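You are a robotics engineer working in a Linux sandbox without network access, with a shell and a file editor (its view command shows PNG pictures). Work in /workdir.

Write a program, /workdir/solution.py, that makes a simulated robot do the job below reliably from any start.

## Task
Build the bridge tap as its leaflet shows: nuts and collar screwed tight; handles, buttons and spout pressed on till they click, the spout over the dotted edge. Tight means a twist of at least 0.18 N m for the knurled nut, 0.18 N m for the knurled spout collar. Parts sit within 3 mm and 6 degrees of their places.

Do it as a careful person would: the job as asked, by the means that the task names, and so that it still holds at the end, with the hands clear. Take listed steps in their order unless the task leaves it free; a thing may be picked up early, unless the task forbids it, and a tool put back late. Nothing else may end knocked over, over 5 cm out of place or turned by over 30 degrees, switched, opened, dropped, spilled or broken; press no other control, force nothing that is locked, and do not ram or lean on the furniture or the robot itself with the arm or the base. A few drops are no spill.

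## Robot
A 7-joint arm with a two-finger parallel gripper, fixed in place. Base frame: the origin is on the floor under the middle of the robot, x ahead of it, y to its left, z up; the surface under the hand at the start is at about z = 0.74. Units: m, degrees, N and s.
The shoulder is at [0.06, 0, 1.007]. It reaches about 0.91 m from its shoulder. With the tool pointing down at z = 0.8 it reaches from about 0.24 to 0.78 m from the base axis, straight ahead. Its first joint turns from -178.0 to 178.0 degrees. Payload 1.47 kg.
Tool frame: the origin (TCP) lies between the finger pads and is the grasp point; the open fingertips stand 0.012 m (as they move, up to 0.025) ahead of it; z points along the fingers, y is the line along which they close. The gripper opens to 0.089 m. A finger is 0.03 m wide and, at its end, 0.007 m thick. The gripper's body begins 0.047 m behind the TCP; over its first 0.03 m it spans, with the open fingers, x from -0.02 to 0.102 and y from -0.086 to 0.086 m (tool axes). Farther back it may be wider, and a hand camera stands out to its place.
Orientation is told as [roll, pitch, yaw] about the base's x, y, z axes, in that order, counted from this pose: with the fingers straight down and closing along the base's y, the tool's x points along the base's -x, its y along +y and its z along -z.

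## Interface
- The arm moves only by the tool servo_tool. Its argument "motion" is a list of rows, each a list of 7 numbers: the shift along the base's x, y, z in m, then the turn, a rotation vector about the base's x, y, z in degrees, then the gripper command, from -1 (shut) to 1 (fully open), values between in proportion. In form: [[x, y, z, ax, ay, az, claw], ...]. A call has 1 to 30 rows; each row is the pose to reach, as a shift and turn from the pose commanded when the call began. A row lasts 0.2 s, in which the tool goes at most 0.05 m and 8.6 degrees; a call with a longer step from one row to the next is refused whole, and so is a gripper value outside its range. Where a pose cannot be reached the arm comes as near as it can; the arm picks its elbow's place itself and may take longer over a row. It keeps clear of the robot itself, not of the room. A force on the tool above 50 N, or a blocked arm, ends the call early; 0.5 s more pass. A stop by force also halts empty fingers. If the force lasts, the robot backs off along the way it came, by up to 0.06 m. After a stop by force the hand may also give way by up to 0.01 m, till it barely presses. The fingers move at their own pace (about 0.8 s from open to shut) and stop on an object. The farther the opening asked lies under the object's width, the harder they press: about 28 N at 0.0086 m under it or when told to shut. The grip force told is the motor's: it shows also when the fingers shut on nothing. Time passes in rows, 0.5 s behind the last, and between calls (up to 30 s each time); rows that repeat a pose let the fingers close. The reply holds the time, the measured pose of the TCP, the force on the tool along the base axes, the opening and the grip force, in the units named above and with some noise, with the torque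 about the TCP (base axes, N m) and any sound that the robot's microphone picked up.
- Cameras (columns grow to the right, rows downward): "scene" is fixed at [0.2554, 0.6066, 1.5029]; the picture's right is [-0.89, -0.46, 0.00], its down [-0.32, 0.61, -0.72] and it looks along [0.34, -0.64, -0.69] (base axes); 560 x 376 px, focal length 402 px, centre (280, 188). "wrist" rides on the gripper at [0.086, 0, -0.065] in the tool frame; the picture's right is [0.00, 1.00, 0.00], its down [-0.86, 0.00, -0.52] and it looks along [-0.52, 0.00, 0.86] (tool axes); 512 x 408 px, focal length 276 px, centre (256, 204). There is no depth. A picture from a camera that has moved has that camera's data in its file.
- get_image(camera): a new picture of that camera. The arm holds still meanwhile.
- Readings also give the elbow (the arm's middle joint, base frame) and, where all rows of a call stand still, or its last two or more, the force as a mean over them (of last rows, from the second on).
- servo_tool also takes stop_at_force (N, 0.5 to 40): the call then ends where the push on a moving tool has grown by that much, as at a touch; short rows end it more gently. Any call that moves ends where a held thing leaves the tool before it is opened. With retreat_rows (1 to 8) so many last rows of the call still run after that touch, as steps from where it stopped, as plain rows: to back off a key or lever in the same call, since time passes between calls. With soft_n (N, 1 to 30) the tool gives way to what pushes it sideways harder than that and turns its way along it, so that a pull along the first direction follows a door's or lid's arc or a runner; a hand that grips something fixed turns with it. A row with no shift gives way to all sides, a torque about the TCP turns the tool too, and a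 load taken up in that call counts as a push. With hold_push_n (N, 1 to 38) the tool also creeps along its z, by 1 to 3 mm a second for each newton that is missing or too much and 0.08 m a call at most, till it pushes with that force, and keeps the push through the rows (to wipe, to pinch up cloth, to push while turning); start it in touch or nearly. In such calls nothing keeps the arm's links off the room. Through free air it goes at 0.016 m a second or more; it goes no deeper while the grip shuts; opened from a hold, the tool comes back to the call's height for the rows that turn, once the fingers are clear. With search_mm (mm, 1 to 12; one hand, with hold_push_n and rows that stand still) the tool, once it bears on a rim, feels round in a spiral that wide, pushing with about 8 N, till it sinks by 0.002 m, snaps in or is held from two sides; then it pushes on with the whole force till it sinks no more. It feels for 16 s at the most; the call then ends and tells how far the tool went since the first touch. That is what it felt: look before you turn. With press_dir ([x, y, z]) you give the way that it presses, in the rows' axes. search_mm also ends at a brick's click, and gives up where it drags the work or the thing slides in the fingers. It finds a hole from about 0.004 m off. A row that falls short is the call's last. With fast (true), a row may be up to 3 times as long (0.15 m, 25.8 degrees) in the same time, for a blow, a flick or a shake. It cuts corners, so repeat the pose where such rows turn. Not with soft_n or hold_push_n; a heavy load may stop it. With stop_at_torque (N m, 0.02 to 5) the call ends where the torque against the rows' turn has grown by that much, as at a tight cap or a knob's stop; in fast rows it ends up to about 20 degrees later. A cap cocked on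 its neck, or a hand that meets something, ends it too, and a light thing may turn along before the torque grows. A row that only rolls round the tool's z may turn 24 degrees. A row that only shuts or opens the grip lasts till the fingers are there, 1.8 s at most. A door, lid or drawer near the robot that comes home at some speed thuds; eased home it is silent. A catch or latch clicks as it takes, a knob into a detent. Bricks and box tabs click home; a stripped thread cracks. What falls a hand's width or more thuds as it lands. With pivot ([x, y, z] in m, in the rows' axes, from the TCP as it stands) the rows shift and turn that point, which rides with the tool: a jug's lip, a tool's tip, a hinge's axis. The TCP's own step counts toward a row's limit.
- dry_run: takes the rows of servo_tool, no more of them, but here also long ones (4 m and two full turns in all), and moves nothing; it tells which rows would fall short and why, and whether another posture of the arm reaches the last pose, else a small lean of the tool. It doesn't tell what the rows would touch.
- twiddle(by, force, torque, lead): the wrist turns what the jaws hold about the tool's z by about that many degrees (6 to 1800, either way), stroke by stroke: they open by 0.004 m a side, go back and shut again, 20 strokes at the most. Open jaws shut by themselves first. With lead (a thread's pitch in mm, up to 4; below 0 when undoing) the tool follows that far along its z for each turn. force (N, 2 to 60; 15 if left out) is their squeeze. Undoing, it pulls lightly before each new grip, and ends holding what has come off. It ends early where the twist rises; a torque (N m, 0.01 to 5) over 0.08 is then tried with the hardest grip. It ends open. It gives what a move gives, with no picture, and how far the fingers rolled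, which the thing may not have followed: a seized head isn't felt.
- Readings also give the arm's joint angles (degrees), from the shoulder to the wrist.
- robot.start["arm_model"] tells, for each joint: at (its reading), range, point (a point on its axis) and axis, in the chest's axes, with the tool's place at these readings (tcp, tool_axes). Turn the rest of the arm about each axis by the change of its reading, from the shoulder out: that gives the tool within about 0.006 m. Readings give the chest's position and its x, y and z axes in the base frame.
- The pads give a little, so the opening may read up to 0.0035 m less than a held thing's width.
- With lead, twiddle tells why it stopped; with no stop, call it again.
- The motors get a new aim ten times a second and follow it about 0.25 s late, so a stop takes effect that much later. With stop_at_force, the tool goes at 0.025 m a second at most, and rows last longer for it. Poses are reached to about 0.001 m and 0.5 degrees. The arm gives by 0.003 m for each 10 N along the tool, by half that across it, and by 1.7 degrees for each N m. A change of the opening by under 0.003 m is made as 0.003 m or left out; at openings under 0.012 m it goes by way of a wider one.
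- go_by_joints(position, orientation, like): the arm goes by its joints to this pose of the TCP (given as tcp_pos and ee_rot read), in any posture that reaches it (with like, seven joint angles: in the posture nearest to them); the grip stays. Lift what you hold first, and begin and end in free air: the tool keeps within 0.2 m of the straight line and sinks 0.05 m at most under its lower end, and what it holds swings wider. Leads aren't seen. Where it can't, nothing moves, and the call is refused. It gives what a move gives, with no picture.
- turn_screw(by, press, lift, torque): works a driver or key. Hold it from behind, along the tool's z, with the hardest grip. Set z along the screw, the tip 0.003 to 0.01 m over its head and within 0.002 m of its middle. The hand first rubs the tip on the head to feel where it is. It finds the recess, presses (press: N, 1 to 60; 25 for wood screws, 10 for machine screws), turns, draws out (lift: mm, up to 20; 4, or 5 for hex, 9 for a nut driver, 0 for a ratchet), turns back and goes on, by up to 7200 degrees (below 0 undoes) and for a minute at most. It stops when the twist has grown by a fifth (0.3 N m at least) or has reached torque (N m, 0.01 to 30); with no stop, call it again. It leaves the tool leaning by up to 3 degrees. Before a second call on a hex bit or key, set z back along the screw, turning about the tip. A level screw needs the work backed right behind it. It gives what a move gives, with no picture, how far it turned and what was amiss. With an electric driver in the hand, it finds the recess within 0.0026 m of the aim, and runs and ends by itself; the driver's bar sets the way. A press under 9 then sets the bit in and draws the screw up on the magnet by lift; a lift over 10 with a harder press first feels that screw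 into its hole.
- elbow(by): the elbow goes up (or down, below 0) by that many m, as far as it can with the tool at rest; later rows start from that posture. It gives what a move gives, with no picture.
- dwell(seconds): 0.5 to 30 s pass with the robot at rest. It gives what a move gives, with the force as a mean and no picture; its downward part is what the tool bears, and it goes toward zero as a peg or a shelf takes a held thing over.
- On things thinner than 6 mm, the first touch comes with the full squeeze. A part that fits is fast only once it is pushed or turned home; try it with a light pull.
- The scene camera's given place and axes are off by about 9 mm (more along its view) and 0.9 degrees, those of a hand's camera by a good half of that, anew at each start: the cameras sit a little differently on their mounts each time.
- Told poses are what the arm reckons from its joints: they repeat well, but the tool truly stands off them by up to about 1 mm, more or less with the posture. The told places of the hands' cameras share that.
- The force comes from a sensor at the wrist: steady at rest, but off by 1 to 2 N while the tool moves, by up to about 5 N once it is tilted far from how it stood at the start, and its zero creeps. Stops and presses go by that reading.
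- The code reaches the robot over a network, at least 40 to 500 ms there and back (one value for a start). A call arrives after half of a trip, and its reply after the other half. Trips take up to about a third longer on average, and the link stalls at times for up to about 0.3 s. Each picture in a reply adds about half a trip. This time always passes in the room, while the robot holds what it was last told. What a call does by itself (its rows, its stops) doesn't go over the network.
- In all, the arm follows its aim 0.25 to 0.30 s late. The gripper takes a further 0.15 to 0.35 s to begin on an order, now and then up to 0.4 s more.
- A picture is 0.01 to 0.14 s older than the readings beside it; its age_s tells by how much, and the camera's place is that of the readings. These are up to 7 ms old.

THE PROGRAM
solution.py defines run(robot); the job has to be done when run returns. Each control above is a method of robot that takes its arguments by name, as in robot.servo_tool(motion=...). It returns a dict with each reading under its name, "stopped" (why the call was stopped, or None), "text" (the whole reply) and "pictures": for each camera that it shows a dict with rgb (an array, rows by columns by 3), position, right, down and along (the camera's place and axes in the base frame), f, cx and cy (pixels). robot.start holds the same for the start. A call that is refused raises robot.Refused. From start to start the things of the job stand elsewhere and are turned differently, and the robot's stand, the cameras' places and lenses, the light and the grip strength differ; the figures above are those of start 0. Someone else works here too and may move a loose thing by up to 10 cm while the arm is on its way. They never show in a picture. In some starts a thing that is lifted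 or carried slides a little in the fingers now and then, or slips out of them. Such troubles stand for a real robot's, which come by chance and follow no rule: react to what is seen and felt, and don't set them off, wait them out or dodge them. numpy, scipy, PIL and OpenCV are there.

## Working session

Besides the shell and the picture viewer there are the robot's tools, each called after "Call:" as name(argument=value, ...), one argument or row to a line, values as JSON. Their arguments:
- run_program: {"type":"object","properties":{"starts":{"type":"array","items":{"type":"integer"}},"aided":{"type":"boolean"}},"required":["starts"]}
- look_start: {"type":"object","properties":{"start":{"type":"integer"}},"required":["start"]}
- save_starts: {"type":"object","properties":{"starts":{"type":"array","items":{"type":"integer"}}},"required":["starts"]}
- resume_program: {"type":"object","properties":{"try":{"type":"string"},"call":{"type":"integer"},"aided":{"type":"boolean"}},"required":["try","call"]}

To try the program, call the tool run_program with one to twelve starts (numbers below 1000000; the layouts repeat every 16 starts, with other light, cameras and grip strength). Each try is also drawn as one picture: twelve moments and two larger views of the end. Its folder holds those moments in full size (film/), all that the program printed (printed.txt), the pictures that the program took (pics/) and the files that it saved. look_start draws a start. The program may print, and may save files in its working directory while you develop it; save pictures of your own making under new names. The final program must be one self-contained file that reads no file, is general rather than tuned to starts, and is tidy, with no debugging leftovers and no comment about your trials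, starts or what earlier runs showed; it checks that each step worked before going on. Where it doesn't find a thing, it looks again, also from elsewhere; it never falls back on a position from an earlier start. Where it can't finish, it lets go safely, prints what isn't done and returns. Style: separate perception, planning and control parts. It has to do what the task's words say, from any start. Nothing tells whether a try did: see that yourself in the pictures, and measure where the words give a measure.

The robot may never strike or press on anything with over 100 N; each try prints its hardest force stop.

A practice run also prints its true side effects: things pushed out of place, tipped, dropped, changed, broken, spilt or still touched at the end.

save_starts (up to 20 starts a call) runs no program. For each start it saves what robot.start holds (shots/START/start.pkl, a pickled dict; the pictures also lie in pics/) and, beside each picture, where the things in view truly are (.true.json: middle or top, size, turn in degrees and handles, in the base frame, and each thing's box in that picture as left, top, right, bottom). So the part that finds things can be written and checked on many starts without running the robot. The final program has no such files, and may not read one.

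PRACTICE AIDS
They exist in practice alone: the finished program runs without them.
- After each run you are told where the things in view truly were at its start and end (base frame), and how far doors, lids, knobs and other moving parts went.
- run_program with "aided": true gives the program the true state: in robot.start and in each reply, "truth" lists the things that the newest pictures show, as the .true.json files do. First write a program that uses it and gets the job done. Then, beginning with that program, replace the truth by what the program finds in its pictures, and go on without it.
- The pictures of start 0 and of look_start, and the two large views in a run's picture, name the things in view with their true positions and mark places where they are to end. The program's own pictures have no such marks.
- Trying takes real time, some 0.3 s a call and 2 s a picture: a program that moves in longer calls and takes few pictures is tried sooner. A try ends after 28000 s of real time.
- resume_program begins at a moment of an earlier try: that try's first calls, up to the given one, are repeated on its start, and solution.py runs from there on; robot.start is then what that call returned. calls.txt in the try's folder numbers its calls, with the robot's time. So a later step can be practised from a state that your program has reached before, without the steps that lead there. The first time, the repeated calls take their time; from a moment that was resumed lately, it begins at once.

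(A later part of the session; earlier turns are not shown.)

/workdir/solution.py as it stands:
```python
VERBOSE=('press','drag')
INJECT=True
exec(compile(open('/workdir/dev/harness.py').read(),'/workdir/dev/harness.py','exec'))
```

View /workdir/runs/038_start228/film.png

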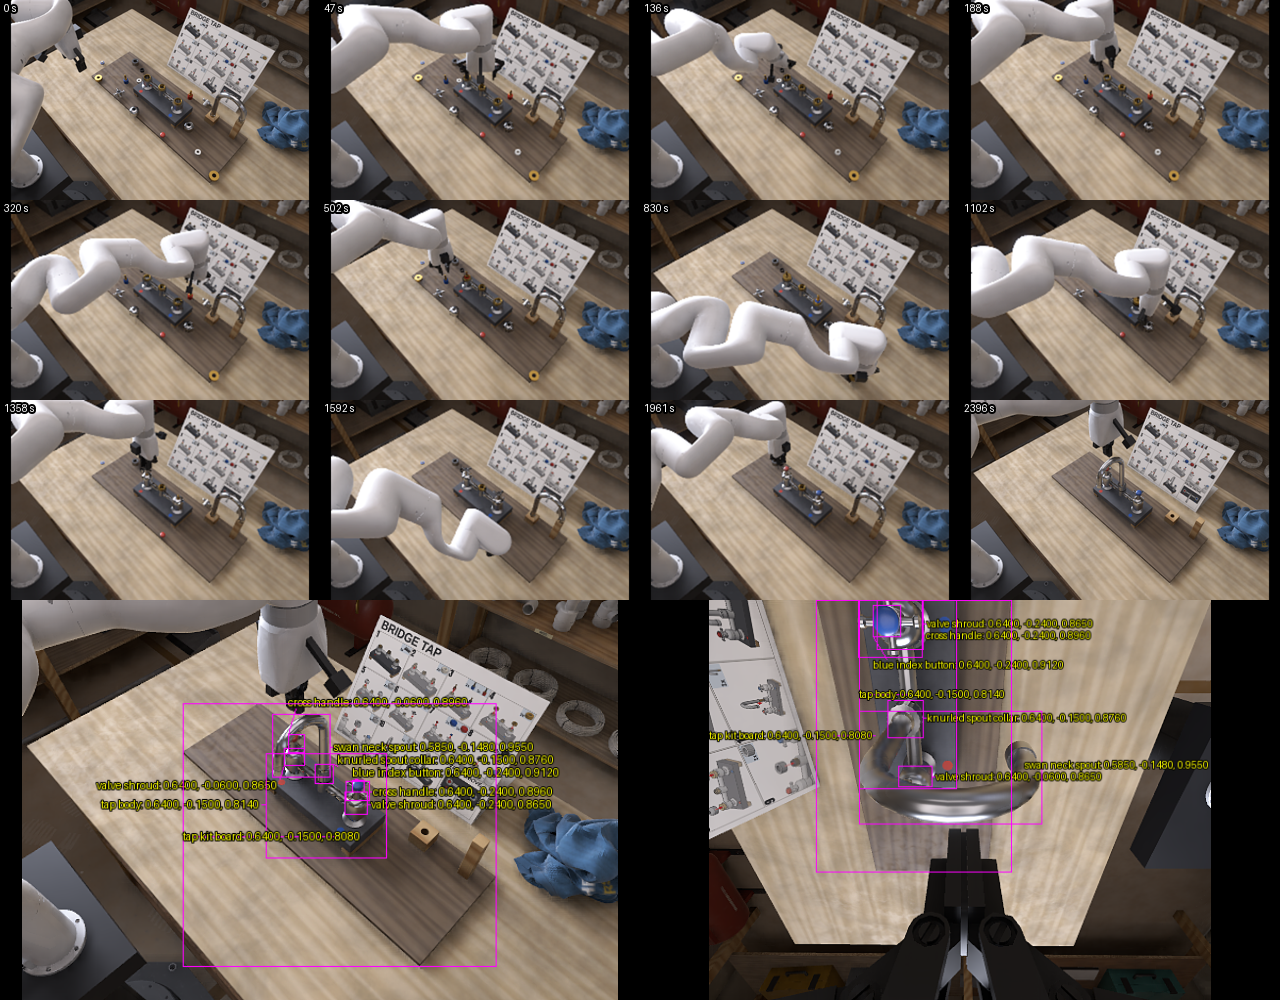

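```bash
cd /workdir; ls runs/038_start228 runs/038_start228/film | head -40; tail -22 runs/038_start228/log.txt | cut -c1-220; grep -l "swan" runs/03[0-8]*/*.txt runs/03[0-8]*/film/*.json 2>/dev/null | head
```

```text
runs/038_start228:
calls.txt
data.pkl
film
film.png
log.txt
pics
printed.txt
shots.pkl
solution.py

runs/038_start228/film:
00_0s.png
01_47s.png
02_136s.png
03_188s.png
04_320s.png
05_502s.png
06_830s.png
07_1102s.png
08_1358s.png
09_1592s.png
10_1961s.png
11_2396s.png
#1202 2276s put_down([464.7 132.9 755.1] t90 y0) ->  tcp [464.7 296.9 793.6] w34.6 F[ 0.  1. -0.]
#1213 2290s inspect(<spout [518.8 239.5 750.6] tilt 91 binf s1.00 e0>) -> <spout [518.8 239.5 750.6] tilt 91 binf s1.00 e0> 
#1213 2290s slanted(<spout [518.8 239.5 750.6] tilt 91 binf s1.00 e0>, [ 639.7 -148.4  846.9] t0 y-180) -> <g w20/34 lean 45> 
    confirm <spout [518.8 239.4 750.6] tilt 91 binf s1.00 e0> TRUE swan neck spout d[1.2 0.6 1.4] tilt 91 yaw -62.0
#1227 2314s grip(spout, <g w20/34 lean 45>) ->  tcp [464.3 262.5 770.5] w20.2 F[1. 0. 0.]
    locate_held [-1.2  0.  -1.2  0.   0.   0. ] ref [ 0.6 -0.4 -0. ]  TRUE  d[ 1.  -0.2  1. ] tilt 0 yaw -90.0
    locate_body [-1.2 -0.2  0.   0.   0.  -0.1]
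#1233 2325s hover_over(spout (middle)) -> [ 638.4 -128.7  977.2] t135 y90 
#1240 2343s feel_down(0.0469, 0.0015) -> True tcp [ 637.7 -128.5  977.5] w20.2 F[ 0.  1. -2.]
   INJECTED weak
trying again, as INJECTED not home
#1259 2372s examine(spout, [ 638.5 -148.5  846.9] t0 y-180, 0.0470) -> <spout [ 580.1 -148.1  951.4] tilt 3 binf s1.00 e0> 
#1266 2387s feel_down(0.0350) -> True tcp [ 575.  -146.3 1084.4] w0.0 F[ 0. -0.  1.]
       press tcp [ 575.  -146.6 1084. ] w0.0 F[-1. -0.  8.] [0.0, 0.03, 0.0]
       press tcp [ 575.  -146.1 1083.5] w0.0 F[-3. -0. 14.] [0.02, 0.06, -0.01]
   #1269 servo_tool None ['heard: snap'] 
       press tcp [ 578.2 -145.8 1083.7] w0.0 F[ 2. -2. 20.] [-0.02, -0.2, -0.01]
       press tcp [ 576.2 -146.2 1084.6] w0.0 F[1. 1. 4.] [0.03, -0.03, 0.0]
#1270 2393s press(43, 1.0687, [ 314.   -10.1 -949.4]) ->  tcp [ 576.2 -146.2 1084.6] w0.0 F[1. 1. 4.]
#1271 2395s press_on_top([ 574.8 -146.8 1060.4] t0 y-90, 43, [ 314.   -10.1 -949.4]) -> -0.0001 
#1271 2395s press_on_arch(spout (middle), <spout [ 580.1 -148.1  951.4] tilt 3 binf s1.00 e0>) ->  
mounted: spout (middle)
runs/032_start122/log.txt
runs/032_start127/log.txt
runs/032_start129/log.txt
runs/032_start130/log.txt
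runs/032_start131/log.txt
runs/032_start132/log.txt
runs/032_start135/log.txt
runs/033_start138/log.txt
runs/033_start143/log.txt
runs/033_start147/log.txt
```

```bash
cd /workdir; cat src/58_grasps.py
```

```text
@dataclass
class Grasp:
    pose: np.ndarray      # of the tool, in the part's frame
    width: float          # of the part between the pads
    opening: float        # of the fingers as they come and go


def pad_holds(band, leans):
    """Ways to hold a band with the pads closing along its y: tool poses in the part's frame, and their costs."""
    heights = np.linspace(band.low + 2, band.high - 2, min(int((band.high - band.low) / 8 + 1.5) | 1, 7))
    lean, height, across, depth = grid(leans, heights, (-11, -5.5, 0, 5.5, 11), (2, 3.5, 6, 8, 14))
    poses = (shift(band.offset * MM, 0, height * MM) @ turn(Y, lean) @ DOWN
             @ shift(across * MM, 0, depth * MM - tip_reach(band.width)))
    off_middle = np.abs(height - heights.mean()) / (band.high - band.low)
    return poses, 5 / depth + (across / 12) ** 2 + off_middle + 2 / band.radius


def pad_contact(poses, width):
    """The lowest and the highest point of a part's axis between the pads, for tool poses in the part's frame."""
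    heights = np.arange(0, 0.2, MM)
    x, _, z = np.moveaxis(apply(inverse(poses), heights[:, None] * Z), -1, 0)
    between = (np.abs(x) < 0.015) & (z < tip_reach(width)) & (z > tip_reach(width) - 0.037)
    return np.where(between, heights, 1).min(1), np.where(between, heights, 0).max(1)


def fingertips_on(point, tools):
    """The tool poses, shifted so that the lowest edge or face of the shut fingertips lies on the point."""
    tips = apply(tools, np.concatenate([solid.corners() for solid in finger_solids(0)[::5]]))
    lowest = tips[..., 2:] < tips[..., 2:].min(-2, keepdims=True) + MM
    return shift_by(point - (tips * lowest).sum(-2) / lowest.sum(-2)) @ tools


def lowest_hand_point(poses, width):
    """The height of the hand's lowest corner at each tool pose."""
    corners = np.concatenate([solid.corners() for solid in finger_solids(width) + PALM_SOLIDS])
    corners = corners[ConvexHull(corners).vertices]
    return (poses[..., 2, :3] @ corners.T).min(-1) + poses[..., 2, 3]


def hand_fits(kind, grasp):
    """Whether the hand can come up to the part and shut with only its pads touching."""
    points = apply(inverse(grasp.pose), kind.skin)
    on_the_way = points + np.array([0, 0.01, 0.022, 0.036])[:, None, None] * Z
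    return (distance_to(finger_solids(grasp.width), points).min() > -0.0008
            and distance_to(finger_solids(grasp.opening) + PALM_SOLIDS, on_the_way).min() > 0.002)


class GraspPlanner:
    """Chooses how to take a part and where to put it down."""

    STANDOFF = 0.05
    LINK_MARGIN = 0.004      # between other things and the spheres around the arm
    SLACK = 0.012            # how far the fingers may slide down the spout as they press it home
    BALANCE = 0.128          # the height of the spout's centre of mass
    BEND = 0.15              # the height at which its straight tube ends
    YAWS = np.arange(0, 360, 15)
    SLANTED = turn(Z, (90, 270)) @ shift(z=BALANCE) @ turn(Y, -30) @ DOWN @ shift(z=-0.017)      # typical, on the spout

    def __init__(self, paths, gaps=(0.014, 0.008), margin=0.002):
        self.paths = paths
        self.scene = paths.scene
        self.gaps = gaps          # by how much the fingers open wider than a part, as far as there is room
        self.margin = margin      # between the hand and other things

    def room(self, tools, width, opening, without=None, lift=STANDOFF):
        """The room around the hand as it comes along its z, shuts and lifts; negative where that can't be done."""
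        standing, ground = self.scene.standing(without), self.scene.ground()[:2]
        points = np.concatenate([hand_points(width), hand_points(opening)])
        room = np.where(self.paths.kinematics.may_reach(tools), 0.02, -1)
        backs = [tools @ shift(z=-back) for back in (0, self.STANDOFF, 0.022)]
        for poses in backs + [shift(z=lift) @ tools, shift(z=lift / 2) @ tools]:
            left = np.flatnonzero(room > 0)
            if len(left):
                joints, reached = self.paths.kinematics.solve(poses[left])
                centres, radii = self.paths.kinematics.link_spheres(joints)
                hand = apply(poses[left], points)
                room[left] = np.minimum.reduce([
                    room[left], np.where(reached, 1, -1),
                    (distance_to(ground + standing, centres, 0.1) - radii).min(1) - self.LINK_MARGIN,
                    distance_to(standing, hand, 0.025).min(1) - self.margin,
                    np.where(distance_to(ground, hand, 0.005).min(1) > 0.0012, 1, -1)])
        return room

    def upright(self, part, tips, joints):
        """A grasp along a standing part's axis, with the fingertips that high above its foot; or None."""
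        width = part.kind.bands[0].width
        yaws = np.arange(0, 360, part.kind.period or 15)
        grasps = turn(Z, yaws) @ shift(z=tips + tip_reach(width)) @ DOWN
        tools = part.pose @ grasps
        for gap in self.gaps:
            room = self.room(tools, width, width + gap, part)
            if room.max() > 0:
                cost = self._awkwardness(tools, part.middle, joints, part) - np.minimum(room, 0.01) / 0.004
                return Grasp(grasps[np.where(room > 0, cost, np.inf).argmin()], width, width + gap)
        return None

    def _awkwardness(self, tools, target, joints, subject=None):
        """A cost for the wrist's roll, and for things between the camera at its standoff and the target."""
        roll = wrapped(self.paths.kinematics.guess(tools)[:, 6])
        cameras = apply(tools, CAMERA_PLACE[None] - self.STANDOFF * Z)
        rays = target + (cameras - target) * np.linspace(0.2, 1, 20)[:, None]
        hidden = distance_to(self.scene.standing(subject), rays).min(1) < 0.012
        return np.abs(roll - joints[6]) / 180 + (roll / 140) ** 4 + 2 * hidden

    def mounting_pose(self, place, period, grasp, lift, joints):
        """The place, turned about its axis by so many periods that the grasp best reaches it from above; or None."""
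        places = place @ turn(Z, np.arange(0, 360, period or 15))
        tools = places @ grasp.pose
        room = self.room(shift(z=0.006) @ tools, grasp.width, grasp.opening, lift=lift)
        cost = self._awkwardness(tools, position(place) + 0.03 * Z, joints) - room / 0.005
        return places[np.where(room > 0, cost, np.inf).argmin()] if room.max() > 0 else None

    def _seems_free(self, tools, width, without):
        """A quick test of reach and of a few of the hand's points."""
        opening = width + self.gaps[-1]
        tips = np.concatenate([solid.corners() for solid in finger_solids(opening)[::5]])
        free = (self.paths.kinematics.may_reach(tools)
                & (lowest_hand_point(tools, width) > self.scene.board[2, 3] - BOARD_THICKNESS))
        for points in (tips, hand_points(opening)[::-40], hand_points(opening)[::9]):
            if free.any():
                gaps = distance_to(self.scene.solids(without), apply(tools[free], points), 0.005)
                free[free] = gaps.min(1) > self.margin - 0.0008
        return free

    def _likely_holds(self, part, leans, bands=None):
        """The pad holds, from all sides, that seem free: their spins, unspun poses, widths and costs."""
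        found = []
        level_spin = 0 if part.kind.period else np.degrees(np.arctan2(part.pose[2, 1], part.pose[2, 0]))
        for band in bands or part.kind.bands:
            poses, costs = pad_holds(band, leans)
            if part.kind is SPOUT:
                is_below_bend = pad_contact(poses, band.width)[1] < self.BEND
                poses, costs = poses[is_below_bend], costs[is_below_bend]
            for spin in np.add(band.spins, level_spin):
                tools = part.pose @ turn(Z, spin) @ poses
                free = self._seems_free(tools, band.width, part)
                found.append((np.full(free.sum(), spin), poses[free], np.full(free.sum(), band.width),
                              costs[free] + lean_of(tools[free]) / 50))
        return [np.concatenate(column) for column in zip(*found)]

    def _workable(self, part, poses, widths, costs):
        """Yields the index and the Grasp of the holds that work where the part lies, roughly the cheapest first."""
        costs = costs + np.random.default_rng(0).uniform(0, 0.5, len(costs))
        for batch in by_cost(costs, np.isfinite(costs), 32)[:150]:
            batch = batch[self.paths.usable(part.pose @ poses[batch], np.zeros((1, 3)), self.scene.solids(part),
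                                            self.LINK_MARGIN)]
            for width, gap in product(np.unique(widths[batch]), self.gaps):
                some = [i for i in batch[widths[batch] == width]
                        if hand_fits(part.kind, Grasp(poses[i], width, width + gap))]
                if some:
                    room = self.room(part.pose @ poses[some], width, width + gap, part)
                    yield from ((i, Grasp(poses[i], width, width + gap)) for i in np.array(some)[room > 0])

    def slanted(self, spout, place):
        """A grasp for the spout that serves both where it lies and at its place; or None.

        The pads close on the straight tube, in the plane of the arch and near its balance, so that its weight
        can't swing it; and the camera sees its foot.
        """
        spins, poses, widths, costs = self._likely_holds(spout, np.arange(-90, 91, 15))
        poses = turn(Z, spins) @ poses
        low, high = pad_contact(poses, SPOUT.bands[0].width)
        leverage = (np.abs((low + high) / 2 - self.BALANCE) + 0.01) / np.maximum(high - low, MM)
        costs += np.abs(wrapped(spins - 90, 180)) / 10 + 2 * leverage * norm(axis_of(spout.pose)[:2])
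        sight_of_foot = angle_between(position(poses @ shift_by(CAMERA_PLACE)), Z)
        costs += np.where(sight_of_foot > 30, np.maximum(lean_of(poses) - 45, 0) / 5, np.inf)
        lifted = shift(z=2 * self.STANDOFF) @ place
        costs[~self.paths.kinematics.may_reach(lifted @ poses)] = np.inf
        costs[~self._seems_free(place @ poses, SPOUT.bands[0].width, spout)] = np.inf
        for _, grasp in self._workable(spout, poses, widths, costs):
            tools = shift(z=np.array([0, -self.SLACK])) @ place @ grasp.pose
            if self.room(tools, grasp.width, grasp.opening, spout, 2 * self.STANDOFF).min() > 0.001:
                return grasp
        return None

    def restanding(self, part):
        """A grasp and a pose on free ground that bring the part nearer to standing within reach; or None.

        A part that is too far over is first laid on its side, and so is the spout, which can't stand.
        A small part may be let go a little askew or aloft.
        """
        bands, tilts, askew = None, np.arange(0, tilt_of(part.pose) + 45, 90), np.array([0, 8, 16, -8, -16])
        if part.kind is SPOUT:
            bands, tilts, askew = [replace(SPOUT.bands[0], spins=(90, 270))], [90], np.zeros(1)
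        spins, poses, widths, costs = self._likely_holds(part, np.arange(-180, 180, 7.5), bands)
        for tilt in tilts:
            attitudes = turn(Y, np.r_[tilt + askew, -tilt - askew])
            hull = apply(turn(Z, 90), part.kind.shape.hull)
            attitudes = shift(z=-apply(attitudes, hull)[..., 2].min(1)) @ attitudes
            tools = attitudes[:, None] @ poses
            aloft = np.zeros(tools.shape[:2])
            for width in np.unique(widths):
                aloft[:, widths == width] = np.maximum(0.002 - lowest_hand_point(tools[:, widths == width], width), 0)
            extra = np.abs(np.tile(askew, 2))[:, None] / 8 + aloft / 0.002 + lean_of(tools) / 50
            extra[aloft > 0.005] = np.inf
            best = extra.argmin(0)
            for i, grasp in islice(self._workable(part, turn(Z, spins) @ poses, widths, costs + extra.min(0)), 12):
                attitude = shift(z=aloft[best[i], i]) @ attitudes[best[i]] @ turn(Z, -spins[i])
                place = self.free_place(part.kind, attitude, grasp, part)
                if place is not None:
                    return grasp, place
        return None

    def dragging(self, part):
        """A tool pose with the shut fingertips on top of a part, and a shift that draws it nearer; or None."""
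        inward = (self.paths.kinematics.shoulder - part.middle) * [1, 1, 0]
        if norm(inward) < 0.42:
            return None
        inward, points = unit(inward), apply(part.pose, part.kind.shape.points)
        top = points[points[:, 2] > points[:, 2].max() - MM]
        touch = top[np.argsort(-top @ inward)[:len(top) * 2 // 5]].mean(0)
        yaw, lean, roll = grid(np.arange(-90, 91, 15), np.arange(0, 70, 4), (0, 180))
        tools = fingertips_on(touch, turn_onto(X, inward) @ turn(Z, yaw) @ turn(Y, lean) @ DOWN @ turn(Z, roll))
        room = self.room(tools, 0, 0, part)
        tools, yaw, room = tools[room > 0], yaw[room > 0], room[room > 0]
        for way in 0.05 * turn(Z, (0, 25, -25, 50, -50, 75, -75))[:, :3, :3] @ inward if len(tools) else ():
            track = shift_by(np.linspace(0 * way, way, 4))
            if distance_to(self.scene.standing(part), apply(track @ part.pose, part.kind.skin)).min() > 0.004:
                least = np.min([room] + [self.room(stage @ tools, 0, 0, part) for stage in track[1:]], 0)
                if least.max() > 0:
                    return tools[np.where(least > 0, least - np.abs(yaw) * 1e-4, -np.inf).argmax()], way
        return None

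    def free_place(self, kind, attitude, grasp, without=None):
        """Where on level, open ground and well within reach a held part can be put down in that attitude; or None."""
        size, shoulder = 0.01, self.paths.kinematics.shoulder
        x, y = np.meshgrid(np.arange(-0.34, 0.341, size), np.arange(-0.6, 0.601, size), indexing="ij")
        outside = np.maximum(np.abs(x) - 0.125, np.abs(y) - 0.37)
        cells = apply(self.scene.board, np.stack([x, y, -BOARD_THICKNESS * (outside > 0)], -1))
        space = np.minimum(distance_to(self.scene.standing(without), cells + 0.015 * Z, 0.07), 3 * np.abs(outside))
        away = norm((cells - shoulder)[..., :2])
        rows, columns = np.nonzero((space > 0.03) & (away > 0.33) & (away < 0.66))
        rows, columns = rows[::3], columns[::3]
        attitudes = turn(Z, self.YAWS) @ shift_by(-apply(attitude, kind.shape.middle[None])[0] * [1, 1, 0]) @ attitude
        footprints = apply(turn(Z, -yaw_of(self.scene.board)) @ attitudes, kind.skin[::4])[..., :2] / size
        spaces = ndimage.map_coordinates(space, [rows[:, None, None] + footprints[..., 0],
                                                 columns[:, None, None] + footprints[..., 1]], order=1).min(-1)
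        spots = cells[rows, columns]
        costs = np.abs(away[rows, columns] - 0.52) / 0.1 - spaces.max(1) / 0.012 + np.abs(outside[rows, columns]) / 0.15
        costs[spaces.max(1) < 0.022] = np.inf
        for _ in range(6):
            if np.isinf(costs).all():
                break
            best = costs.argmin()
            costs[norm(spots - spots[best]) < 0.06] = np.inf
            places = shift_by(spots[best]) @ attitudes[spaces[best] > 0.7 * spaces[best].max()]
            tools = places @ grasp.pose
            room = self.room(tools, grasp.width, grasp.opening, without)
            if room.max() > 0.004:
                outward = axis_of(tools) @ unit((spots[best] - shoulder) * [1, 1, 0])
                cost = self._awkwardness(tools, spots[best], np.zeros(7), without) - room / 0.005 - 2 * outward
                if kind is SPOUT:      # it should lie so that it can be taken up for mounting
                    rooms = [self.room(places @ hold, grasp.width, grasp.opening, without) for hold in self.SLANTED]
                    cost += 10 * (np.maximum(*rooms) < 0.002)
                return places[np.where(room > 0.004, cost, np.inf).argmin()]
        return None
```

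```bash
cd /workdir; cat src/30_view.py src/34_body.py
```

```text
# ======================================================================================
# Perception
# ======================================================================================

def recent_property(method):
    """A property that is kept for the last few objects only, since it takes much memory."""
    return property(lru_cache(maxsize=10)(method))


class Camera:
    """The wrist camera's mounting error: its true pose is the told one times `correction`."""

    def __init__(self):
        self.correction = np.eye(4)


class View:
    """A wrist picture with the tool pose and opening at which it was taken."""

    def __init__(self, picture, camera, tool, opening):
        self.rgb = np.asarray(picture["rgb"], np.uint8)
        self.told = shift_by(picture["position"])
        self.told[:3, :3] = Rotation.from_matrix(
            np.transpose([picture["right"], picture["down"], picture["along"]])).as_matrix()
        self.focal = picture["f"]
        self.centre = np.array([picture["cx"], picture["cy"]]) - 0.5
        self.camera, self.tool, self.opening = camera, tool, opening
        self.blanked = moved(finger_solids(opening), tool)

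    def without(self, solids):
        """The same picture with the solids blanked out, as the fingers are."""
        view = copy(self)
        view.blanked = self.blanked + solids
        return view

    @property
    def pose(self):
        return self.told @ self.camera.correction

    def pixels(self, local):
        """Pixel positions of points given in the camera's frame."""
        return self.centre + self.focal * local[..., :2] / np.maximum(local[..., 2:], 0.01)

    def project(self, points):
        pose = self.pose
        return self.pixels((points - position(pose)) @ pose[:3, :3])

    def on_level(self, pixels, height):
        """Where the rays through the pixels meet a level plane."""
        pose = self.pose
        rays = np.concatenate([(pixels - self.centre) / self.focal, np.ones_like(pixels[..., :1])], -1) @ pose[:3, :3].T
        return position(pose) + rays * ((height - pose[2, 3]) / np.minimum(rays[..., 2:], -0.05))

    def shows(self, points, solids=()):
        """Which points are in the picture, and hidden neither by the fingers nor by the solids."""
        pixels = self.project(points)
        shown = ((pixels > 3) & (pixels < np.array(self.rgb.shape[1::-1]) - 4)).all(-1)
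        offsets = position(self.pose) - points
        rays = points[..., None, :] + offsets[..., None, :] * np.linspace(0.16, 0.97, 50)[:, None] ** 2
        fingers = moved(finger_solids(self.opening), self.tool)
        return shown & (distance_to(fingers + list(solids), rays, 0.005).min(-1) > 0.001)

    @recent_property
    def smooth(self):
        return blurred(self.rgb.astype(np.float32) / 255, 0.7)

    @recent_property
    def free(self):
        """1 where the picture is not blanked out, else 0."""
        return self.uncovered(self.blanked)

    def uncovered(self, solids):
        """1 where the picture shows none of the solids, else 0."""
        mask = np.ones(self.rgb.shape[:2], np.uint8)
        for solid in solids:
            corners = self.project(solid.corners())
            cv2.fillConvexPoly(mask, cv2.convexHull(corners.round().astype(np.int32)), 0)
        return cv2.erode(mask, np.ones((7, 7), np.uint8)).astype(np.float32)

    @recent_property
    def tones(self):
        """Redness and blueness, both counted from the colour of the wood, and brightness; all logarithmic."""
        logs = np.log(blurred(self.smooth, 0.7) + 0.03)
        hues = logs[..., ::2] - logs[..., 1:2]
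        wood = np.array([0.14, -0.19])
        for reach in (0.14, 0.07):
            near = hues[::4, ::4][norm(hues[::4, ::4] - wood) < reach]
            wood = np.median(near, 0) if len(near) > 500 else wood
        return hues[..., 0] - wood[0], hues[..., 1] - wood[1], logs.mean(2)

    @recent_property
    def finishes(self):
        """For each finish, how much each pixel speaks for it (up to 1) or against it (down to -1)."""
        redness, blueness, brightness = self.tones
        red, blue = ramp(redness + 0.4 * blueness, 0.12, 0.32), ramp(blueness - redness, 0.45, 0.7)
        brass = ramp(-blueness, 0.13, 0.3) * (1 - red)
        coloured = np.maximum.reduce([red, blue, brass])
        grey = ramp(blueness - redness, 0.07, 0.19) * (1 - coloured)
        white, black = ramp(brightness, -1.2, -0.7), ramp(-brightness, 1.15, 1.55) * (1 - coloured)
        votes = {HIDDEN: 0 * grey, RED: 2 * red - 1, BLUE: 2 * blue - 1, BRASS: 2 * brass - 1,
                 CHROME: 1.6 * grey - 0.6 - 0.4 * coloured, MIRRORED_WOOD: 0.1 - 0.5 * grey - 0.6 * coloured,
                 WHITE: grey * (0.7 + 1.3 * white) - 1,
                 BLACK: black * (1 + grey) - 1 + 0.4 * grey * (1 - black)}
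        return np.stack([votes[finish] * self.free for finish in sorted(votes)]).astype(np.float16)

    @recent_property
    def foreign(self):
        """From 0 where a pixel looks like the ground around it to 1 where it stands out."""
        window = int(0.045 * self.focal / (self.pose[2, 3] - NOMINAL_BOARD_HEIGHT)) * 2 + 1
        levels = np.clip(np.dstack(self.tones) * [200, 200, 70] + [128, 128, 230], 0, 255).astype(np.uint8)
        ground = cv2.medianBlur(levels, window).astype(np.float32)
        redness, blueness, brightness = np.moveaxis((levels - ground) / [200, 200, 70], -1, 0)
        hue = ramp(np.hypot(redness, blueness), 0.06, 0.16)
        return np.maximum(hue, ramp(-brightness, 0.45, 0.9)).astype(np.float32) * self.free

    @recent_property
    def edges(self):
        """Edges as vectors at twice their angle, about 1 long on a clear edge, for each of BLURS."""
        redness, blueness, _ = self.tones
        channels = np.dstack([np.log(self.smooth.mean(2) + 0.1), 0.9 * redness, 0.9 * blueness]).astype(np.float32)
        dx, dy = (cv2.Sobel(channels, -1, *order, scale=1 / 8) for order in ((1, 0), (0, 1)))
        energy = (dx * dx + dy * dy).sum(2)
        scale = self.free / (0.55 * energy + 0.9 * blurred(energy, 2) + 0.03 ** 2)
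        sharp = np.dstack([(dx * dx - dy * dy).sum(2) * scale, 2 * (dx * dy).sum(2) * scale])
        return [blurred(sharp, blur) * np.hypot(1, blur / 1.6) for blur in BLURS]


BLURS = np.array([0.4, 1.2, 2.2, 3.6])      # pixels


def blurred(image, sigma):
    return cv2.GaussianBlur(image, (0, 0), sigma)


def ramp(values, low, high):
    return np.clip((values - low) / (high - low), 0, 1)


def sample(image, pixels):
    """Values of the image at the pixel positions; zero outside it."""
    flat = np.ascontiguousarray(pixels, np.float32).reshape(-1, pixels.shape[-2], 2)
    values = cv2.remap(image, flat, None, cv2.INTER_LINEAR)
    return values.reshape(pixels.shape[:-1] + image.shape[2:])


@dataclass
class EdgeMatch:
    """Model edge points, and for each the nearby line in a picture on which it should lie."""
    view: View
    points: np.ndarray
    targets: np.ndarray
    normals: np.ndarray
    weights: np.ndarray
    anchor: np.ndarray = None      # the model's pose, if that is known and not to be fitted

    def misses(self, pose):
        pixels = self.view.project(apply(pose if self.anchor is None else self.anchor, self.points))
        return ((pixels - self.targets) * self.normals).sum(1)


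def match_edges(view, points, tangents, pose, reach, solids=None):
    """Searches across each edge of a model, up to `reach` pixels, for the strongest step in colour."""
    if solids is not None:
        shown = view.shows(apply(pose, points), solids)
        points, tangents = points[shown], tangents[shown]
    if not len(points):
        return EdgeMatch(view, points, *np.zeros((2, 0, 2)), np.zeros(0))
    pixels = view.project(apply(pose, points))
    along = unit(view.project(apply(pose, points + MM * tangents)) - pixels)
    normals = along[:, ::-1] * [1, -1]
    offsets = np.arange(-reach - 1, reach + 1.1, 0.5)
    lines = pixels[:, None] + normals[:, None] * offsets[:, None]
    profile = sum(sample(view.smooth, lines + side * along[:, None]) for side in (-1.2, 0, 1.2)) / 3
    steps = norm(profile[:, 2:] - profile[:, :-2]) / (profile[:, 1:-1].mean(2) + 0.25)
    before, middle, after = steps[:, :-2], steps[:, 1:-1], steps[:, 2:]
    merit = np.where((middle >= before) & (middle > after), np.sqrt(middle), 0) * np.exp(-(offsets[2:-2] / reach) ** 2)
    best = np.arange(len(points)), merit.argmax(1)
    bend = np.minimum(before[best] - 2 * middle[best] + after[best], -1e-6)
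    found = offsets[2:-2][best[1]] + np.clip(0.25 * (before[best] - after[best]) / bend, -0.25, 0.25)
    weights = (merit[best] > 0) * middle[best] ** 2 / (middle[best] ** 2 + 0.08 ** 2)
    return EdgeMatch(view, points, pixels + normals * found[:, None], normals, weights)


def fit_edges(match_all, pose_of, spreads, reaches):
    """Finds parameters, near zero by their spreads, at which a model's edges lie on those of the pictures.

    pose_of(parameters) gives the model's pose; match_all(pose, reach) gives its EdgeMatch in each picture.
    Returns the parameters and the share of the visible edges that was found in place.
    """
    spreads = np.asarray(spreads, float)
    scaled = np.zeros(len(spreads))
    for reach in reaches:
        matches = match_all(pose_of(scaled * spreads), reach)
        weights = np.concatenate([match.weights for match in matches])

        def misses(values):
            pose = pose_of(values * spreads)
            return np.concatenate([match.misses(pose) for match in matches])

        base = left = misses(scaled)
        slopes = np.stack([(misses(scaled + 0.01 * step) - base) / 0.01 for step in np.eye(len(scaled))], -1)
        for _ in range(6):
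            trust = weights / (1 + (left / (0.3 * reach + 0.1)) ** 2) ** 2
            change = -np.linalg.solve(slopes.T @ (slopes * trust[:, None]) + 2 * np.eye(len(scaled)),
                                      slopes.T @ (trust * base) + 2 * scaled)
            left = base + slopes @ change
        scaled = scaled + change
    return scaled * spreads, np.sum(weights * (np.abs(left) < 0.8)) / max(len(left), 1)


def colour_spots(view, colour):
    """Centres and areas, in pixels, of the red or the blue spots in a picture."""
    red, green, blue = np.moveaxis(view.smooth + 0.04, -1, 0)
    mask = (red > 1.55 * green) & (green < 1.25 * blue) if colour == RED else (blue > 1.4 * red) & (blue > 1.15 * green)
    _, _, stats, centres = cv2.connectedComponentsWithStats(mask.astype(np.uint8))
    areas = stats[1:, cv2.CC_STAT_AREA]
    return centres[1:][areas > 12], areas[areas > 12]


def body_matches(views, pose, reach, solids=()):
    solids = [solid.moved(pose) for solid in BODY_SOLIDS] + list(solids)
    return [match_edges(view, *BODY_EDGES, pose, reach, solids) for view in views]


def fit_body(views, pose, reaches, spreads, solids=()):
    """The body's pose, shifted and turned about z to suit the pictures, and the share of its edges found."""
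    def pose_of(values):
        return nudged(pose, [*values[:3], 0, 0, values[3]])

    values, share = fit_edges(lambda trial, reach: body_matches(views, trial, reach, solids), pose_of, spreads, reaches)
    return pose_of(values), share


def find_body(views, height):
    """Looks for a red and a blue dot the right distance apart with the body's edges around them."""
    spots = {colour: [] for colour in DOTS}
    for colour, view in product(DOTS, views):
        for spot in view.on_level(colour_spots(view, colour)[0], height + DOTS[colour][2]):
            if all(norm(spot - known) > 0.008 for known, _ in spots[colour]):
                spots[colour].append((spot, view))
    best, best_share = None, 0.3
    for (red, red_view), (blue, blue_view) in product(spots[RED], spots[BLUE]):
        span = red - blue
        if abs(norm(span) - norm(DOTS[RED] - DOTS[BLUE])) < 0.022:
            pose = (shift_by((red + blue) / 2) @ turn(Z, np.degrees(np.arctan2(-span[0], span[1])))
                    @ shift_by(-(DOTS[RED] + DOTS[BLUE]) / 2))
            share = np.mean([fit_body([view], pose, (6, 4, 2, 1.5), (0.008, 0.008, 0.008, 3))[1]
                             for view in {red_view, blue_view}])
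            if share > best_share:
                best, best_share = pose, share
    return best


def calibrate(camera, views, body):
    """Fits the camera's mounting together with the body's pose; returns that pose and the share of edges found.

    The dots give a first fit and the body's edges the fine one. Pictures from an upright tool can't
    tell the camera's place along the tool, so the fingertips are used for that.
    """
    spreads = np.array([0.005] * 3 + [0.6] * 3 + [0.01] * 3 + [2])
    along_tool = (inverse(views[0].told) @ views[0].tool)[:3, 2]

    def pose_of(values):
        camera.correction = nudged(np.eye(4), values[:6])
        return nudged(body, [*values[6:9], 0, 0, values[9]])

    spots = [(view, DOTS[colour], colour_spots(view, colour)[0]) for view in views for colour in DOTS
             if view.shows(apply(body, DOTS[colour][None]), moved(BODY_SOLIDS[1:], body))[0]]

    def dot_misses(scaled):
        pose = pose_of(scaled * spreads)
        misses = [found - view.project(apply(pose, dot)) for view, dot, found in spots if len(found)]
        return np.array([miss[norm(miss).argmin()] for miss in misses]).reshape(-1, 2)

    scaled = np.zeros(len(spreads))
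    for reach in (30, 15, 8, 5):
        trust = np.exp(-(norm(dot_misses(scaled))[:, None] / reach) ** 2 / 2) / 2
        scaled = least_squares(lambda trial: np.r_[(trust * dot_misses(trial)).ravel(), trial], scaled).x
    start = scaled * spreads
    start += fit_edges(lambda pose, reach: body_matches(views, pose, reach),
                       lambda values: pose_of(start + values), spreads, (6, 4, 3))[0]

    def finger_matches(reach):
        return [replace(match_edges(view, *fingertip_edges(view.opening), view.tool, reach), anchor=view.tool)
                for view in views]

    def finger_fit(values):
        pose_of(values)
        return sum(np.sum(match.weights * np.exp(-match.misses(None) ** 2 / 2)) for match in finger_matches(2))

    start = max((start + np.r_[offset * along_tool, 0, 0, 0, 0, 0, -offset, 0]
                 for offset in np.arange(-0.02, 0.02, 0.0007)), key=finger_fit)
    values, share = fit_edges(lambda pose, reach: body_matches(views, pose, reach) + finger_matches(reach),
                              lambda values: pose_of(start + values), spreads, (3, 2, 1.5, 1.5))
    return pose_of(start + values), share
```

```bash
cd /workdir; cat src/36_search.py src/55_paths.py; cat dev/build.py
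```

```text
def evidence(shape, poses, view, blur):
    """How well the picture bears out the shape at each of the poses, in millimetres of matching edge."""
    local = (inverse(view.pose) @ poses).astype(np.float32)
    middles = apply(local, shape.middle[None])[:, 0]
    toward_camera = -(middles[:, None] @ local[:, :3, :3])[:, 0]
    table, index = shape.outlines, (toward_camera @ shape.DIRECTIONS.T).argmax(1)
    points = apply(local, table.points[index])
    tangents = table.tangents[index] @ np.swapaxes(local[:, :3, :3], 1, 2)
    du, dv = (tangents[..., i] - tangents[..., 2] * points[..., i] / points[..., 2] for i in (0, 1))
    level = np.abs(BLURS - blur * view.focal / np.median(middles[:, 2])).argmin()
    found = sample(view.edges[level], view.pixels(points))
    edges = ((found[..., 0] * (dv * dv - du * du) - 2 * found[..., 1] * du * dv) / (du * du + dv * dv + 1e-6)).mean(1)
    height, width = view.free.shape
    u, v = np.moveaxis(view.pixels(apply(local, table.face_points[index])).round().astype(int), -1, 0)
    inside = (u >= 0) & (u < width) & (v >= 0) & (v < height)
    finishes = table.finishes[index]
    mirrors_ground = (table.reflections[index] @ poses[:, 2, :3, None])[..., 0] < 0
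    finishes = np.where((finishes == CHROME) & mirrors_ground, MIRRORED_WOOD, finishes)
    faces = (view.finishes[finishes, v.clip(0, height - 1), u.clip(0, width - 1)] * inside).mean(1)
    return (edges - 0.15) * table.length[index] / MM + 0.1 * faces * table.area[index] / MM ** 2


def gap_under(kind, poses, ground):
    """How far the kind floats over the ground at each pose; negative where it would sink in."""
    return distance_to(ground, apply(poses, kind.shape.hull), 0.03).min(1)


def resting(kind, poses, ground):
    """The poses set down on each level of the ground, as far as the kind can lie there."""
    lowest = apply(poses, kind.shape.hull)[..., 2].min(1)
    poses = np.concatenate([shift(z=solid.pose[2, 3] + solid.half[2] - lowest) @ poses for solid in ground
                            if solid.distance(position(poses) * [1, 1, 0] + solid.pose[2, 3] * Z).min() < 0.02])
    return poses[np.abs(gap_under(kind, poses, ground)) < 0.004]


def climb(merit, poses, pivot, stages, freedom=np.ones(6)):
    """Improves the best of the poses by random trials about a pivot in their own frame; returns the very best.

    merit(poses, blur) scores poses. Each stage gives the blur, how many poses go on, and the trials' spread.
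    """
    random = np.random.default_rng(0)
    for blur, count, shift_spread, turn_spread in stages:
        poses = poses[np.argsort(-merit(poses, blur))[:count]]
        for _ in range(2):
            steps = random.normal(size=(len(poses), max(14, 96 // count), 6)) * freedom
            steps *= [shift_spread] * 3 + [turn_spread] * 3
            steps[:, 0] = 0
            trials = nudged(poses[:, None] @ shift_by(pivot), steps) @ shift_by(-pivot)
            scores = merit(trials.reshape(-1, 4, 4), blur).reshape(len(poses), -1)
            poses = trials[np.arange(len(poses)), scores.argmax(1)]
    best = scores.max(1).argmax()
    return poses[best], scores[best].max()


STAGES = [(0.002, 14, 0.0015, 8), (0.0012, 6, 0.001, 5), (0.0006, 3, 0.0005, 3), (0.0003, 1, 0.0003, 2)]


def settle_in(kind, views, seeds, ground, stages):
    """The pose, climbed to from the seeds, in which the kind rests on the ground and best explains the pictures."""
    def merit(poses, blur):
        unrest = np.maximum(np.abs(gap_under(kind, poses, ground)) - 0.0015, 0) / MM
        return np.mean([evidence(kind.shape, poses, view, blur) for view in views], 0) - 4 * unrest

    batches = (resting(kind, batch @ shift_by(-kind.shape.middle), ground)
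               for batch in np.array_split(seeds, len(seeds) // 8000 + 1))
    seeds = np.concatenate([batch[np.argsort(-merit(batch, stages[0][0]))[:100]] for batch in batches if len(batch)])
    return climb(merit, seeds, kind.shape.middle, stages)


def recognise_spout(views, spot, ground, reach):
    """Like recognise, for the spout lying on either side."""
    offsets = np.arange(-reach, reach + MM, 0.014)
    x, y, yaw, side = grid(spot[0] + offsets, spot[1] + offsets, np.arange(0, 360, 10), (90, -90))
    stages = [(0.006, 40, 0.005, 5), (0.004, 14, 0.003, 4), (0.002, 6, 0.002, 2), (0.001, 2, 0.001, 1)]
    return settle_in(SPOUT, views, shift(x, y, spot[2]) @ turn(Z, yaw) @ turn(X, side), ground, stages)


def recognise(kind, views, spot, ground):
    """The pose near the spot in which the kind best explains the pictures, and the evidence for it.

    Close to the spot it is tried in all attitudes; farther off only standing, inverted and lying.
    """
    plain = np.concatenate([[Z, -Z], turn(Z, np.arange(0, 360, 24))[:, :3, 0]])
    spins = turn(Z, np.arange(0, kind.period, 22.5) if kind.period else [0])
    seeds = []
    for axes, reach in ((sphere_directions(70), 0.008), (plain[:2], 0.028), (plain[2:], 0.02)):
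        axes = axes[axes[:, 2] > -0.01] if kind.two_faced else axes
        attitudes = (turn_onto(Z, axes)[:, None] @ spins).reshape(-1, 4, 4)
        x, y = grid(*[np.arange(-reach, reach + MM, 0.004)] * 2)
        places = shift(x + spot[0], y + spot[1], spot[2])[np.hypot(x, y) < reach + MM]
        seeds.append((places[:, None] @ attitudes).reshape(-1, 4, 4))
    return settle_in(kind, views, np.concatenate(seeds), ground, STAGES)


def part_matches(kind, views, pose, reach, solids=()):
    matches = []
    for view in views:
        outline = kind.shape.outline(position(inverse(pose) @ view.pose))
        matches.append(match_edges(view, outline.points, outline.tangents, pose, reach, solids))
    return matches


def fit_part(kind, views, pose, spreads, reaches=(2, 1.5, 1.5), solids=()):
    """The pose refined on the pictures' edges, free by the spreads, and the share of the kind's edges found."""
    middle = shift_by(kind.shape.middle)

    def pose_of(values):
        return nudged(pose @ middle, values) @ inverse(middle)

    values, share = fit_edges(lambda trial, reach: part_matches(kind, views, trial, reach, solids),
                              pose_of, spreads, reaches)
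    return pose_of(values), share


def share_in_place(kind, views, pose, solids=()):
    """The share of the kind's edges that the pictures show where that pose puts them."""
    return fit_part(kind, views, pose, [0.0003] * 3 + [0.5] * 3, (1.5, 1.5), solids)[1]


def uprightness(part, views, solids):
    """By how much more of its edges are found with a two-faced part taken as it is than taken upside down."""
    spreads = [0.001, 0.001, 0.0003, 0.5, 0.5, 0.001]
    upright, flipped = (fit_part(part.kind, views, pose, spreads, solids=solids)[1]
                        for pose in (part.pose, part.pose @ part.kind.flip))
    return upright - flipped


def find_on_socket(kind, views, home, rise, solids):
    """Where a part sits between its home and `rise` above that; and its evidence times its share of edges found."""
    def merit(poses, blur):
        return np.mean([evidence(kind.shape, poses, view, blur) for view in views], 0)

    height, yaw = grid(np.arange(0, rise, 0.002), np.arange(0, kind.period or 1, 7.5))
    tilts = np.concatenate([[np.eye(4)], turn_by(14 * turn(Z, np.arange(0, 360, 60))[:, :3, 0])])
    seeds = ((home @ shift(z=height) @ turn(Z, yaw))[:, None] @ tilts).reshape(-1, 4, 4)
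    near, far = (fit_part(kind, views, start, [0.001] * 3 + [2] * 3, solids=solids)
                 for start in (home, climb(merit, seeds, kind.shape.middle, STAGES[1:])[0]))
    pose, share = far if far[1] > near[1] + 0.1 else near
    return pose, merit(pose[None], 0.0005)[0] * share


def find_spout_in_socket(views, home, solids):
    """Like find_on_socket for the spout, which may have swivelled, and leans, mostly toward its outlet."""
    height, yaw, lean, aside = grid(np.arange(0, SPOUT_RISE, 0.005), np.arange(0, 360, 4), (0, 3, 6), (-3, 0, 3))
    seeds = home @ shift(z=height + 0.025) @ turn(Z, yaw) @ turn(Y, lean) @ turn(X, aside) @ shift(z=-0.025)
    scores = np.mean([evidence(SPOUT.shape, seeds, view, 0.003) for view in views], 0)
    fits = [fit_part(SPOUT, views, seed, [0.003] * 3 + [2] * 3, (6, 4, 2, 1.5, 1.5), solids)
            for seed in seeds[np.argsort(-scores)[:6]]]
    return max(fits, key=lambda fit: fit[1])


def slipped(pose, opening, slips):
    """The pose, in the tool frame, of a held part once it has slid down its axis and swung between the pads.

    The third measure of a slip, toward one of the pads, only takes up small errors of the camera and the grip.
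    """
    slide, swing, aside = np.moveaxis(slips, -1, 0)
    pads = shift(z=tip_reach(opening) - 0.006)
    return shift(y=aside) @ pads @ turn(Y, swing) @ inverse(pads) @ pose @ shift(z=-slide)


def fit_slip(held, view, start):
    """The slip near the start that best lays a held part over the picture, and the share of edges found."""
    kind = SPIGOT if held.kind is SPOUT else held.kind
    values, share = fit_edges(lambda pose, reach: part_matches(kind, [view], pose, reach),
                              lambda values: view.tool @ slipped(held.pose, view.opening, start + values),
                              (0.002, 3, 0.001), (3, 2, 1.5, 1.5))
    return start + values, share


def find_slip(held, view, before):
    """Like fit_slip, over all likely slips; a big change from the one before must explain the picture better."""
    if held.kind is SPOUT:
        kind, slides, swings, margin = SPIGOT, np.arange(-6, 16), np.arange(-36, 37, 0.75), 0.02
    else:
        kind, slides, swings, margin = held.kind, np.arange(-3, 16), np.arange(-24, 25, 3), 0.1
    changes = np.stack(grid(slides * MM, swings, (-MM, 0, MM)), -1)
    scores = evidence(kind.shape, view.tool @ slipped(held.pose, view.opening, before + changes), view, 0.0005)
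    changes = changes[np.argsort(-scores)]
    is_small = (np.abs(changes[:, 0]) < 0.0025) & (np.abs(changes[:, 1]) * held.kind.height < 0.3)
    best_of_each_swing = np.sort(np.unique(np.round(changes[:, 1] / 3), return_index=True)[1])
    near, far = (max((fit_slip(held, view, before + change) for change in starts), key=lambda fit: fit[1])
                 for starts in ([np.zeros(3), changes[is_small][0]], changes[best_of_each_swing[:5]]))
    return far if far[1] > near[1] + margin else near


class Pathfinder:
    """Finds postures, viewpoints and paths that keep the arm and the hand clear of the scene."""

    MARGIN = 0.018

    def __init__(self, kinematics, scene):
        self.kinematics = kinematics
        self.scene = scene

    def clearance(self, joints, poses, points, solids):
        """How far the arm's links and the given tool points stay from the solids, for each pose."""
        centres, radii = self.kinematics.link_spheres(joints)
        links = (distance_to(solids, centres, 0.1) - radii).min(1)
        tool = apply(poses, points)
        above_unknown = tool[..., 2].min(1) - self.scene.unknown_below
        return np.minimum.reduce([links, distance_to(solids, tool, 0.03).min(1), above_unknown])

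    def usable(self, poses, points, solids, margin):
        """Which poses can be reached with that much room around the given tool points."""
        good = self.kinematics.may_reach(poses)
        if good.any():
            joints, reached = self.kinematics.solve(poses[good])
            if reached.any():
                reached[reached] = self.clearance(joints[reached], poses[good][reached], points, solids) > margin
            good[good] = reached
        return good

    def viewpoint(self, target, distance, points, joints, earlier=(), slant=30, subject=None):
        """A tool pose that shows the target from about that distance and slant, unlike earlier sight lines."""
        yaw, pitch, bearing, stretch = grid(np.arange(0, 360, 15), (-30, -15, 0, 15, 30, 45, 60),
                                            (6, 18, 32), (1, 1.2, 1.5, 1.9, 2.4))
        poses = turn(Z, yaw) @ turn(Y, pitch) @ DOWN
        sights = axis_of(poses @ turn(Y, -bearing))
        cameras = target - sights * (distance * stretch)[:, None]
        poses = placed_at(poses, cameras - poses[:, :3, :3] @ CAMERA_PLACE)
        cost = (np.abs(angle_between(sights, -Z) - slant) / 15 + np.abs(pitch) / 40 + np.abs(bearing - 28) / 60
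                + 3 * (stretch - 1) + np.abs(self.kinematics.guess(poses)[:, 6] - joints[6]) / 200)
        for sight in earlier:
            cost += 4 * np.maximum(0, 1 - angle_between(sights, sight) / 42)
        rays = target - sights[:, None] * np.arange(0.03, distance, 0.006)[:, None]
        hiding = self.scene.ground()[:2] + self.scene.standing(subject)
        cost += 400 * np.maximum(0, 0.014 - distance_to(hiding, rays).min(1))
        solids = self.scene.solids()
        for batch in by_cost(cost, self.kinematics.may_reach(poses)):
            good = self.usable(poses[batch], points, solids, self.MARGIN)
            if good.any():
                return poses[batch[good][0]]
        return None

    def route(self, joints, goal, points, solids):
        """Joint angles to pass through on the way to the goal pose, with as wide a margin as can be had; or None."""
        routes = (self._route(joints, goal, points, solids, self.MARGIN * share, taper)
                  for share, taper in ((1, 0.15), (0.55, 0.15), (0.25, 0.15), (0.4, 0.03)))
        return next((route for route in routes if route is not None), None)

    def _route(self, joints, goal, points, solids, margin, taper):
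        start = self.kinematics.forward(joints[None])[0][0]
        poses = np.concatenate([[start, goal], self._refuges(start), self._refuges(goal)])
        nodes, good = self.kinematics.solve(poses)
        if not good[1]:
            return None
        nodes[0] = joints
        room = self.clearance(nodes, poses, points, solids)
        good = good & (room > margin / 2)
        good[:2] = True
        nodes, poses, room = nodes[good], poses[good], np.minimum(room[good], margin)
        lengths = (norm(position(poses)[:, None] - position(poses)) + 0.06
                   + norm((nodes[:, None] - nodes)[..., 3:]) / 1500)
        checked = set()
        while True:
            total, before = dijkstra(lengths, indices=0, return_predecessors=True)
            if np.isinf(total[1]):
                return None
            chain = [1]
            while chain[0] != 0:
                chain.insert(0, before[chain[0]])
            edges = [edge for edge in zip(chain, chain[1:]) if edge not in checked]
            if not edges:
                return nodes[chain]
            for a, b in edges:
                checked.add((a, b))
                if not self._is_free(nodes[a], nodes[b], room[a], room[b], margin, taper, points, solids):
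                    lengths[a, b] = lengths[b, a] = np.inf
                    break

    def refuge(self, pose, points, solids):
        """The pose itself if it is clear of the solids, else the nearest one behind or above it that is; or None."""
        poses = np.concatenate([[pose], self._refuges(pose)])
        poses = poses[self.usable(poses, points, solids, 0.005)]
        return min(poses, key=lambda other: norm(position(other) - position(pose)), default=None)

    def _refuges(self, pose):
        """Poses behind, above and robot-ward of a pose, through which a path may lead."""
        inward = unit((self.kinematics.shoulder - position(pose)) * [1, 1, 0])
        upright = placed_at(turn_onto(axis_of(pose), -Z) @ pose, position(pose))
        rise, pull = grid((0.03, 0.06, 0.1, 0.15, 0.21, 0.28, 0.34), (0, 0.4, 0.9))
        lifts = shift_by(rise[:, None] * (Z + pull[:, None] * inward))
        backs = pose @ shift(z=-np.array([0.02, 0.05, 0.1, 0.16]))
        return np.concatenate([backs, lifts @ pose] + [lifts[9:] @ upright] * bool(tilt_of(pose) < 170))

    def _is_free(self, a, b, room_a, room_b, margin, taper, points, solids):
        """Whether a straight move of the joints keeps the margin, which may taper toward tight ends."""
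        levers = np.array([0.8, 0.8, 0.5, 0.55, 0.3, 0.3, 0.11])
        count = int(norm(np.radians(b - a) * levers) / 0.012) + 3
        joints = np.linspace(a, b, count)
        poses = self.kinematics.forward(joints)[0]
        gone = np.r_[0, np.cumsum(norm(np.diff(position(poses), axis=0)))]
        needed = np.minimum(room_a + taper * gone, room_b + taper * (gone[-1] - gone))
        needed = np.minimum(needed, margin) - 0.0015
        for first in range(0, count, 12):
            part = slice(first, first + 12)
            if (self.clearance(joints[part], poses[part], points, solids) < needed[part]).any():
                return False
        return True


def by_cost(cost, allowed=True, size=32):
    """Batches of indices, the cheapest first."""
    order = np.argsort(cost)
    order = order[np.broadcast_to(allowed, cost.shape)[order]]
    return [order[first:first + size] for first in range(0, len(order), size)]

"concatenate src -> given path (default /workdir/solution.py), and look for undefined names / long lines"
import glob,sys,ast,builtins,re
s=''.join(open(f).read() for f in sorted(glob.glob('/workdir/src/*.py')))
s=re.sub(r'\n+(?=(?:@dataclass|@lru_cache|class |def |# =====.*\n# [A-Z]))','\n\n\n',s)
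s=re.sub(r'(\n(?:@dataclass|@lru_cache).*|\n# =====.*\n# [A-Z].*\n# =====.*XXX)\n\n\n',r'\1\n',s)
open(sys.argv[1] if len(sys.argv)>1 else '/workdir/solution.py','w').write(s)
t=ast.parse(s); defined=set(dir(builtins)); attrs=set(); used=[]; 
for n in ast.walk(t):
    if isinstance(n,(ast.FunctionDef,ast.ClassDef)): defined.add(n.name)
    elif isinstance(n,ast.arg): defined.add(n.arg)
    elif isinstance(n,ast.alias): defined.add((n.asname or n.name))
    elif isinstance(n,ast.ExceptHandler) and n.name: defined.add(n.name)
    elif isinstance(n,ast.Name) and isinstance(n.ctx,ast.Store): defined.add(n.id)
    elif isinstance(n,ast.Name): used.append(n.id)
    elif isinstance(n,ast.Attribute): (defined.add(n.attr) if isinstance(n.ctx,ast.Store) else attrs.add(n.attr))
print('undefined',set(used)-defined)
print('unused',[n for n in defined-set(dir(builtins))-set(used)-attrs if not n.startswith('__')])
print('foreign attrs on own objects',{a for a in re.findall(r'self\.(?:arm|scene|paths|mover|observer|grasps|kinematics)?\.?(\w+)',s) if a not in defined})
print(len(s.splitlines()),'lines; long:',sum(len(l)>120 for l in s.splitlines()))
```

```bash
cd /workdir; python3 dev/build.py; cp -r src /tmp/src_bak039; grep -n -E "open\(|pickle|truth|import os" solution.py; python3 -c "import solution; print('imports ok')"
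```

```text
undefined set()
unused ['run', '_']
foreign attrs on own objects set()
2696 lines; long: 0
imports ok
```

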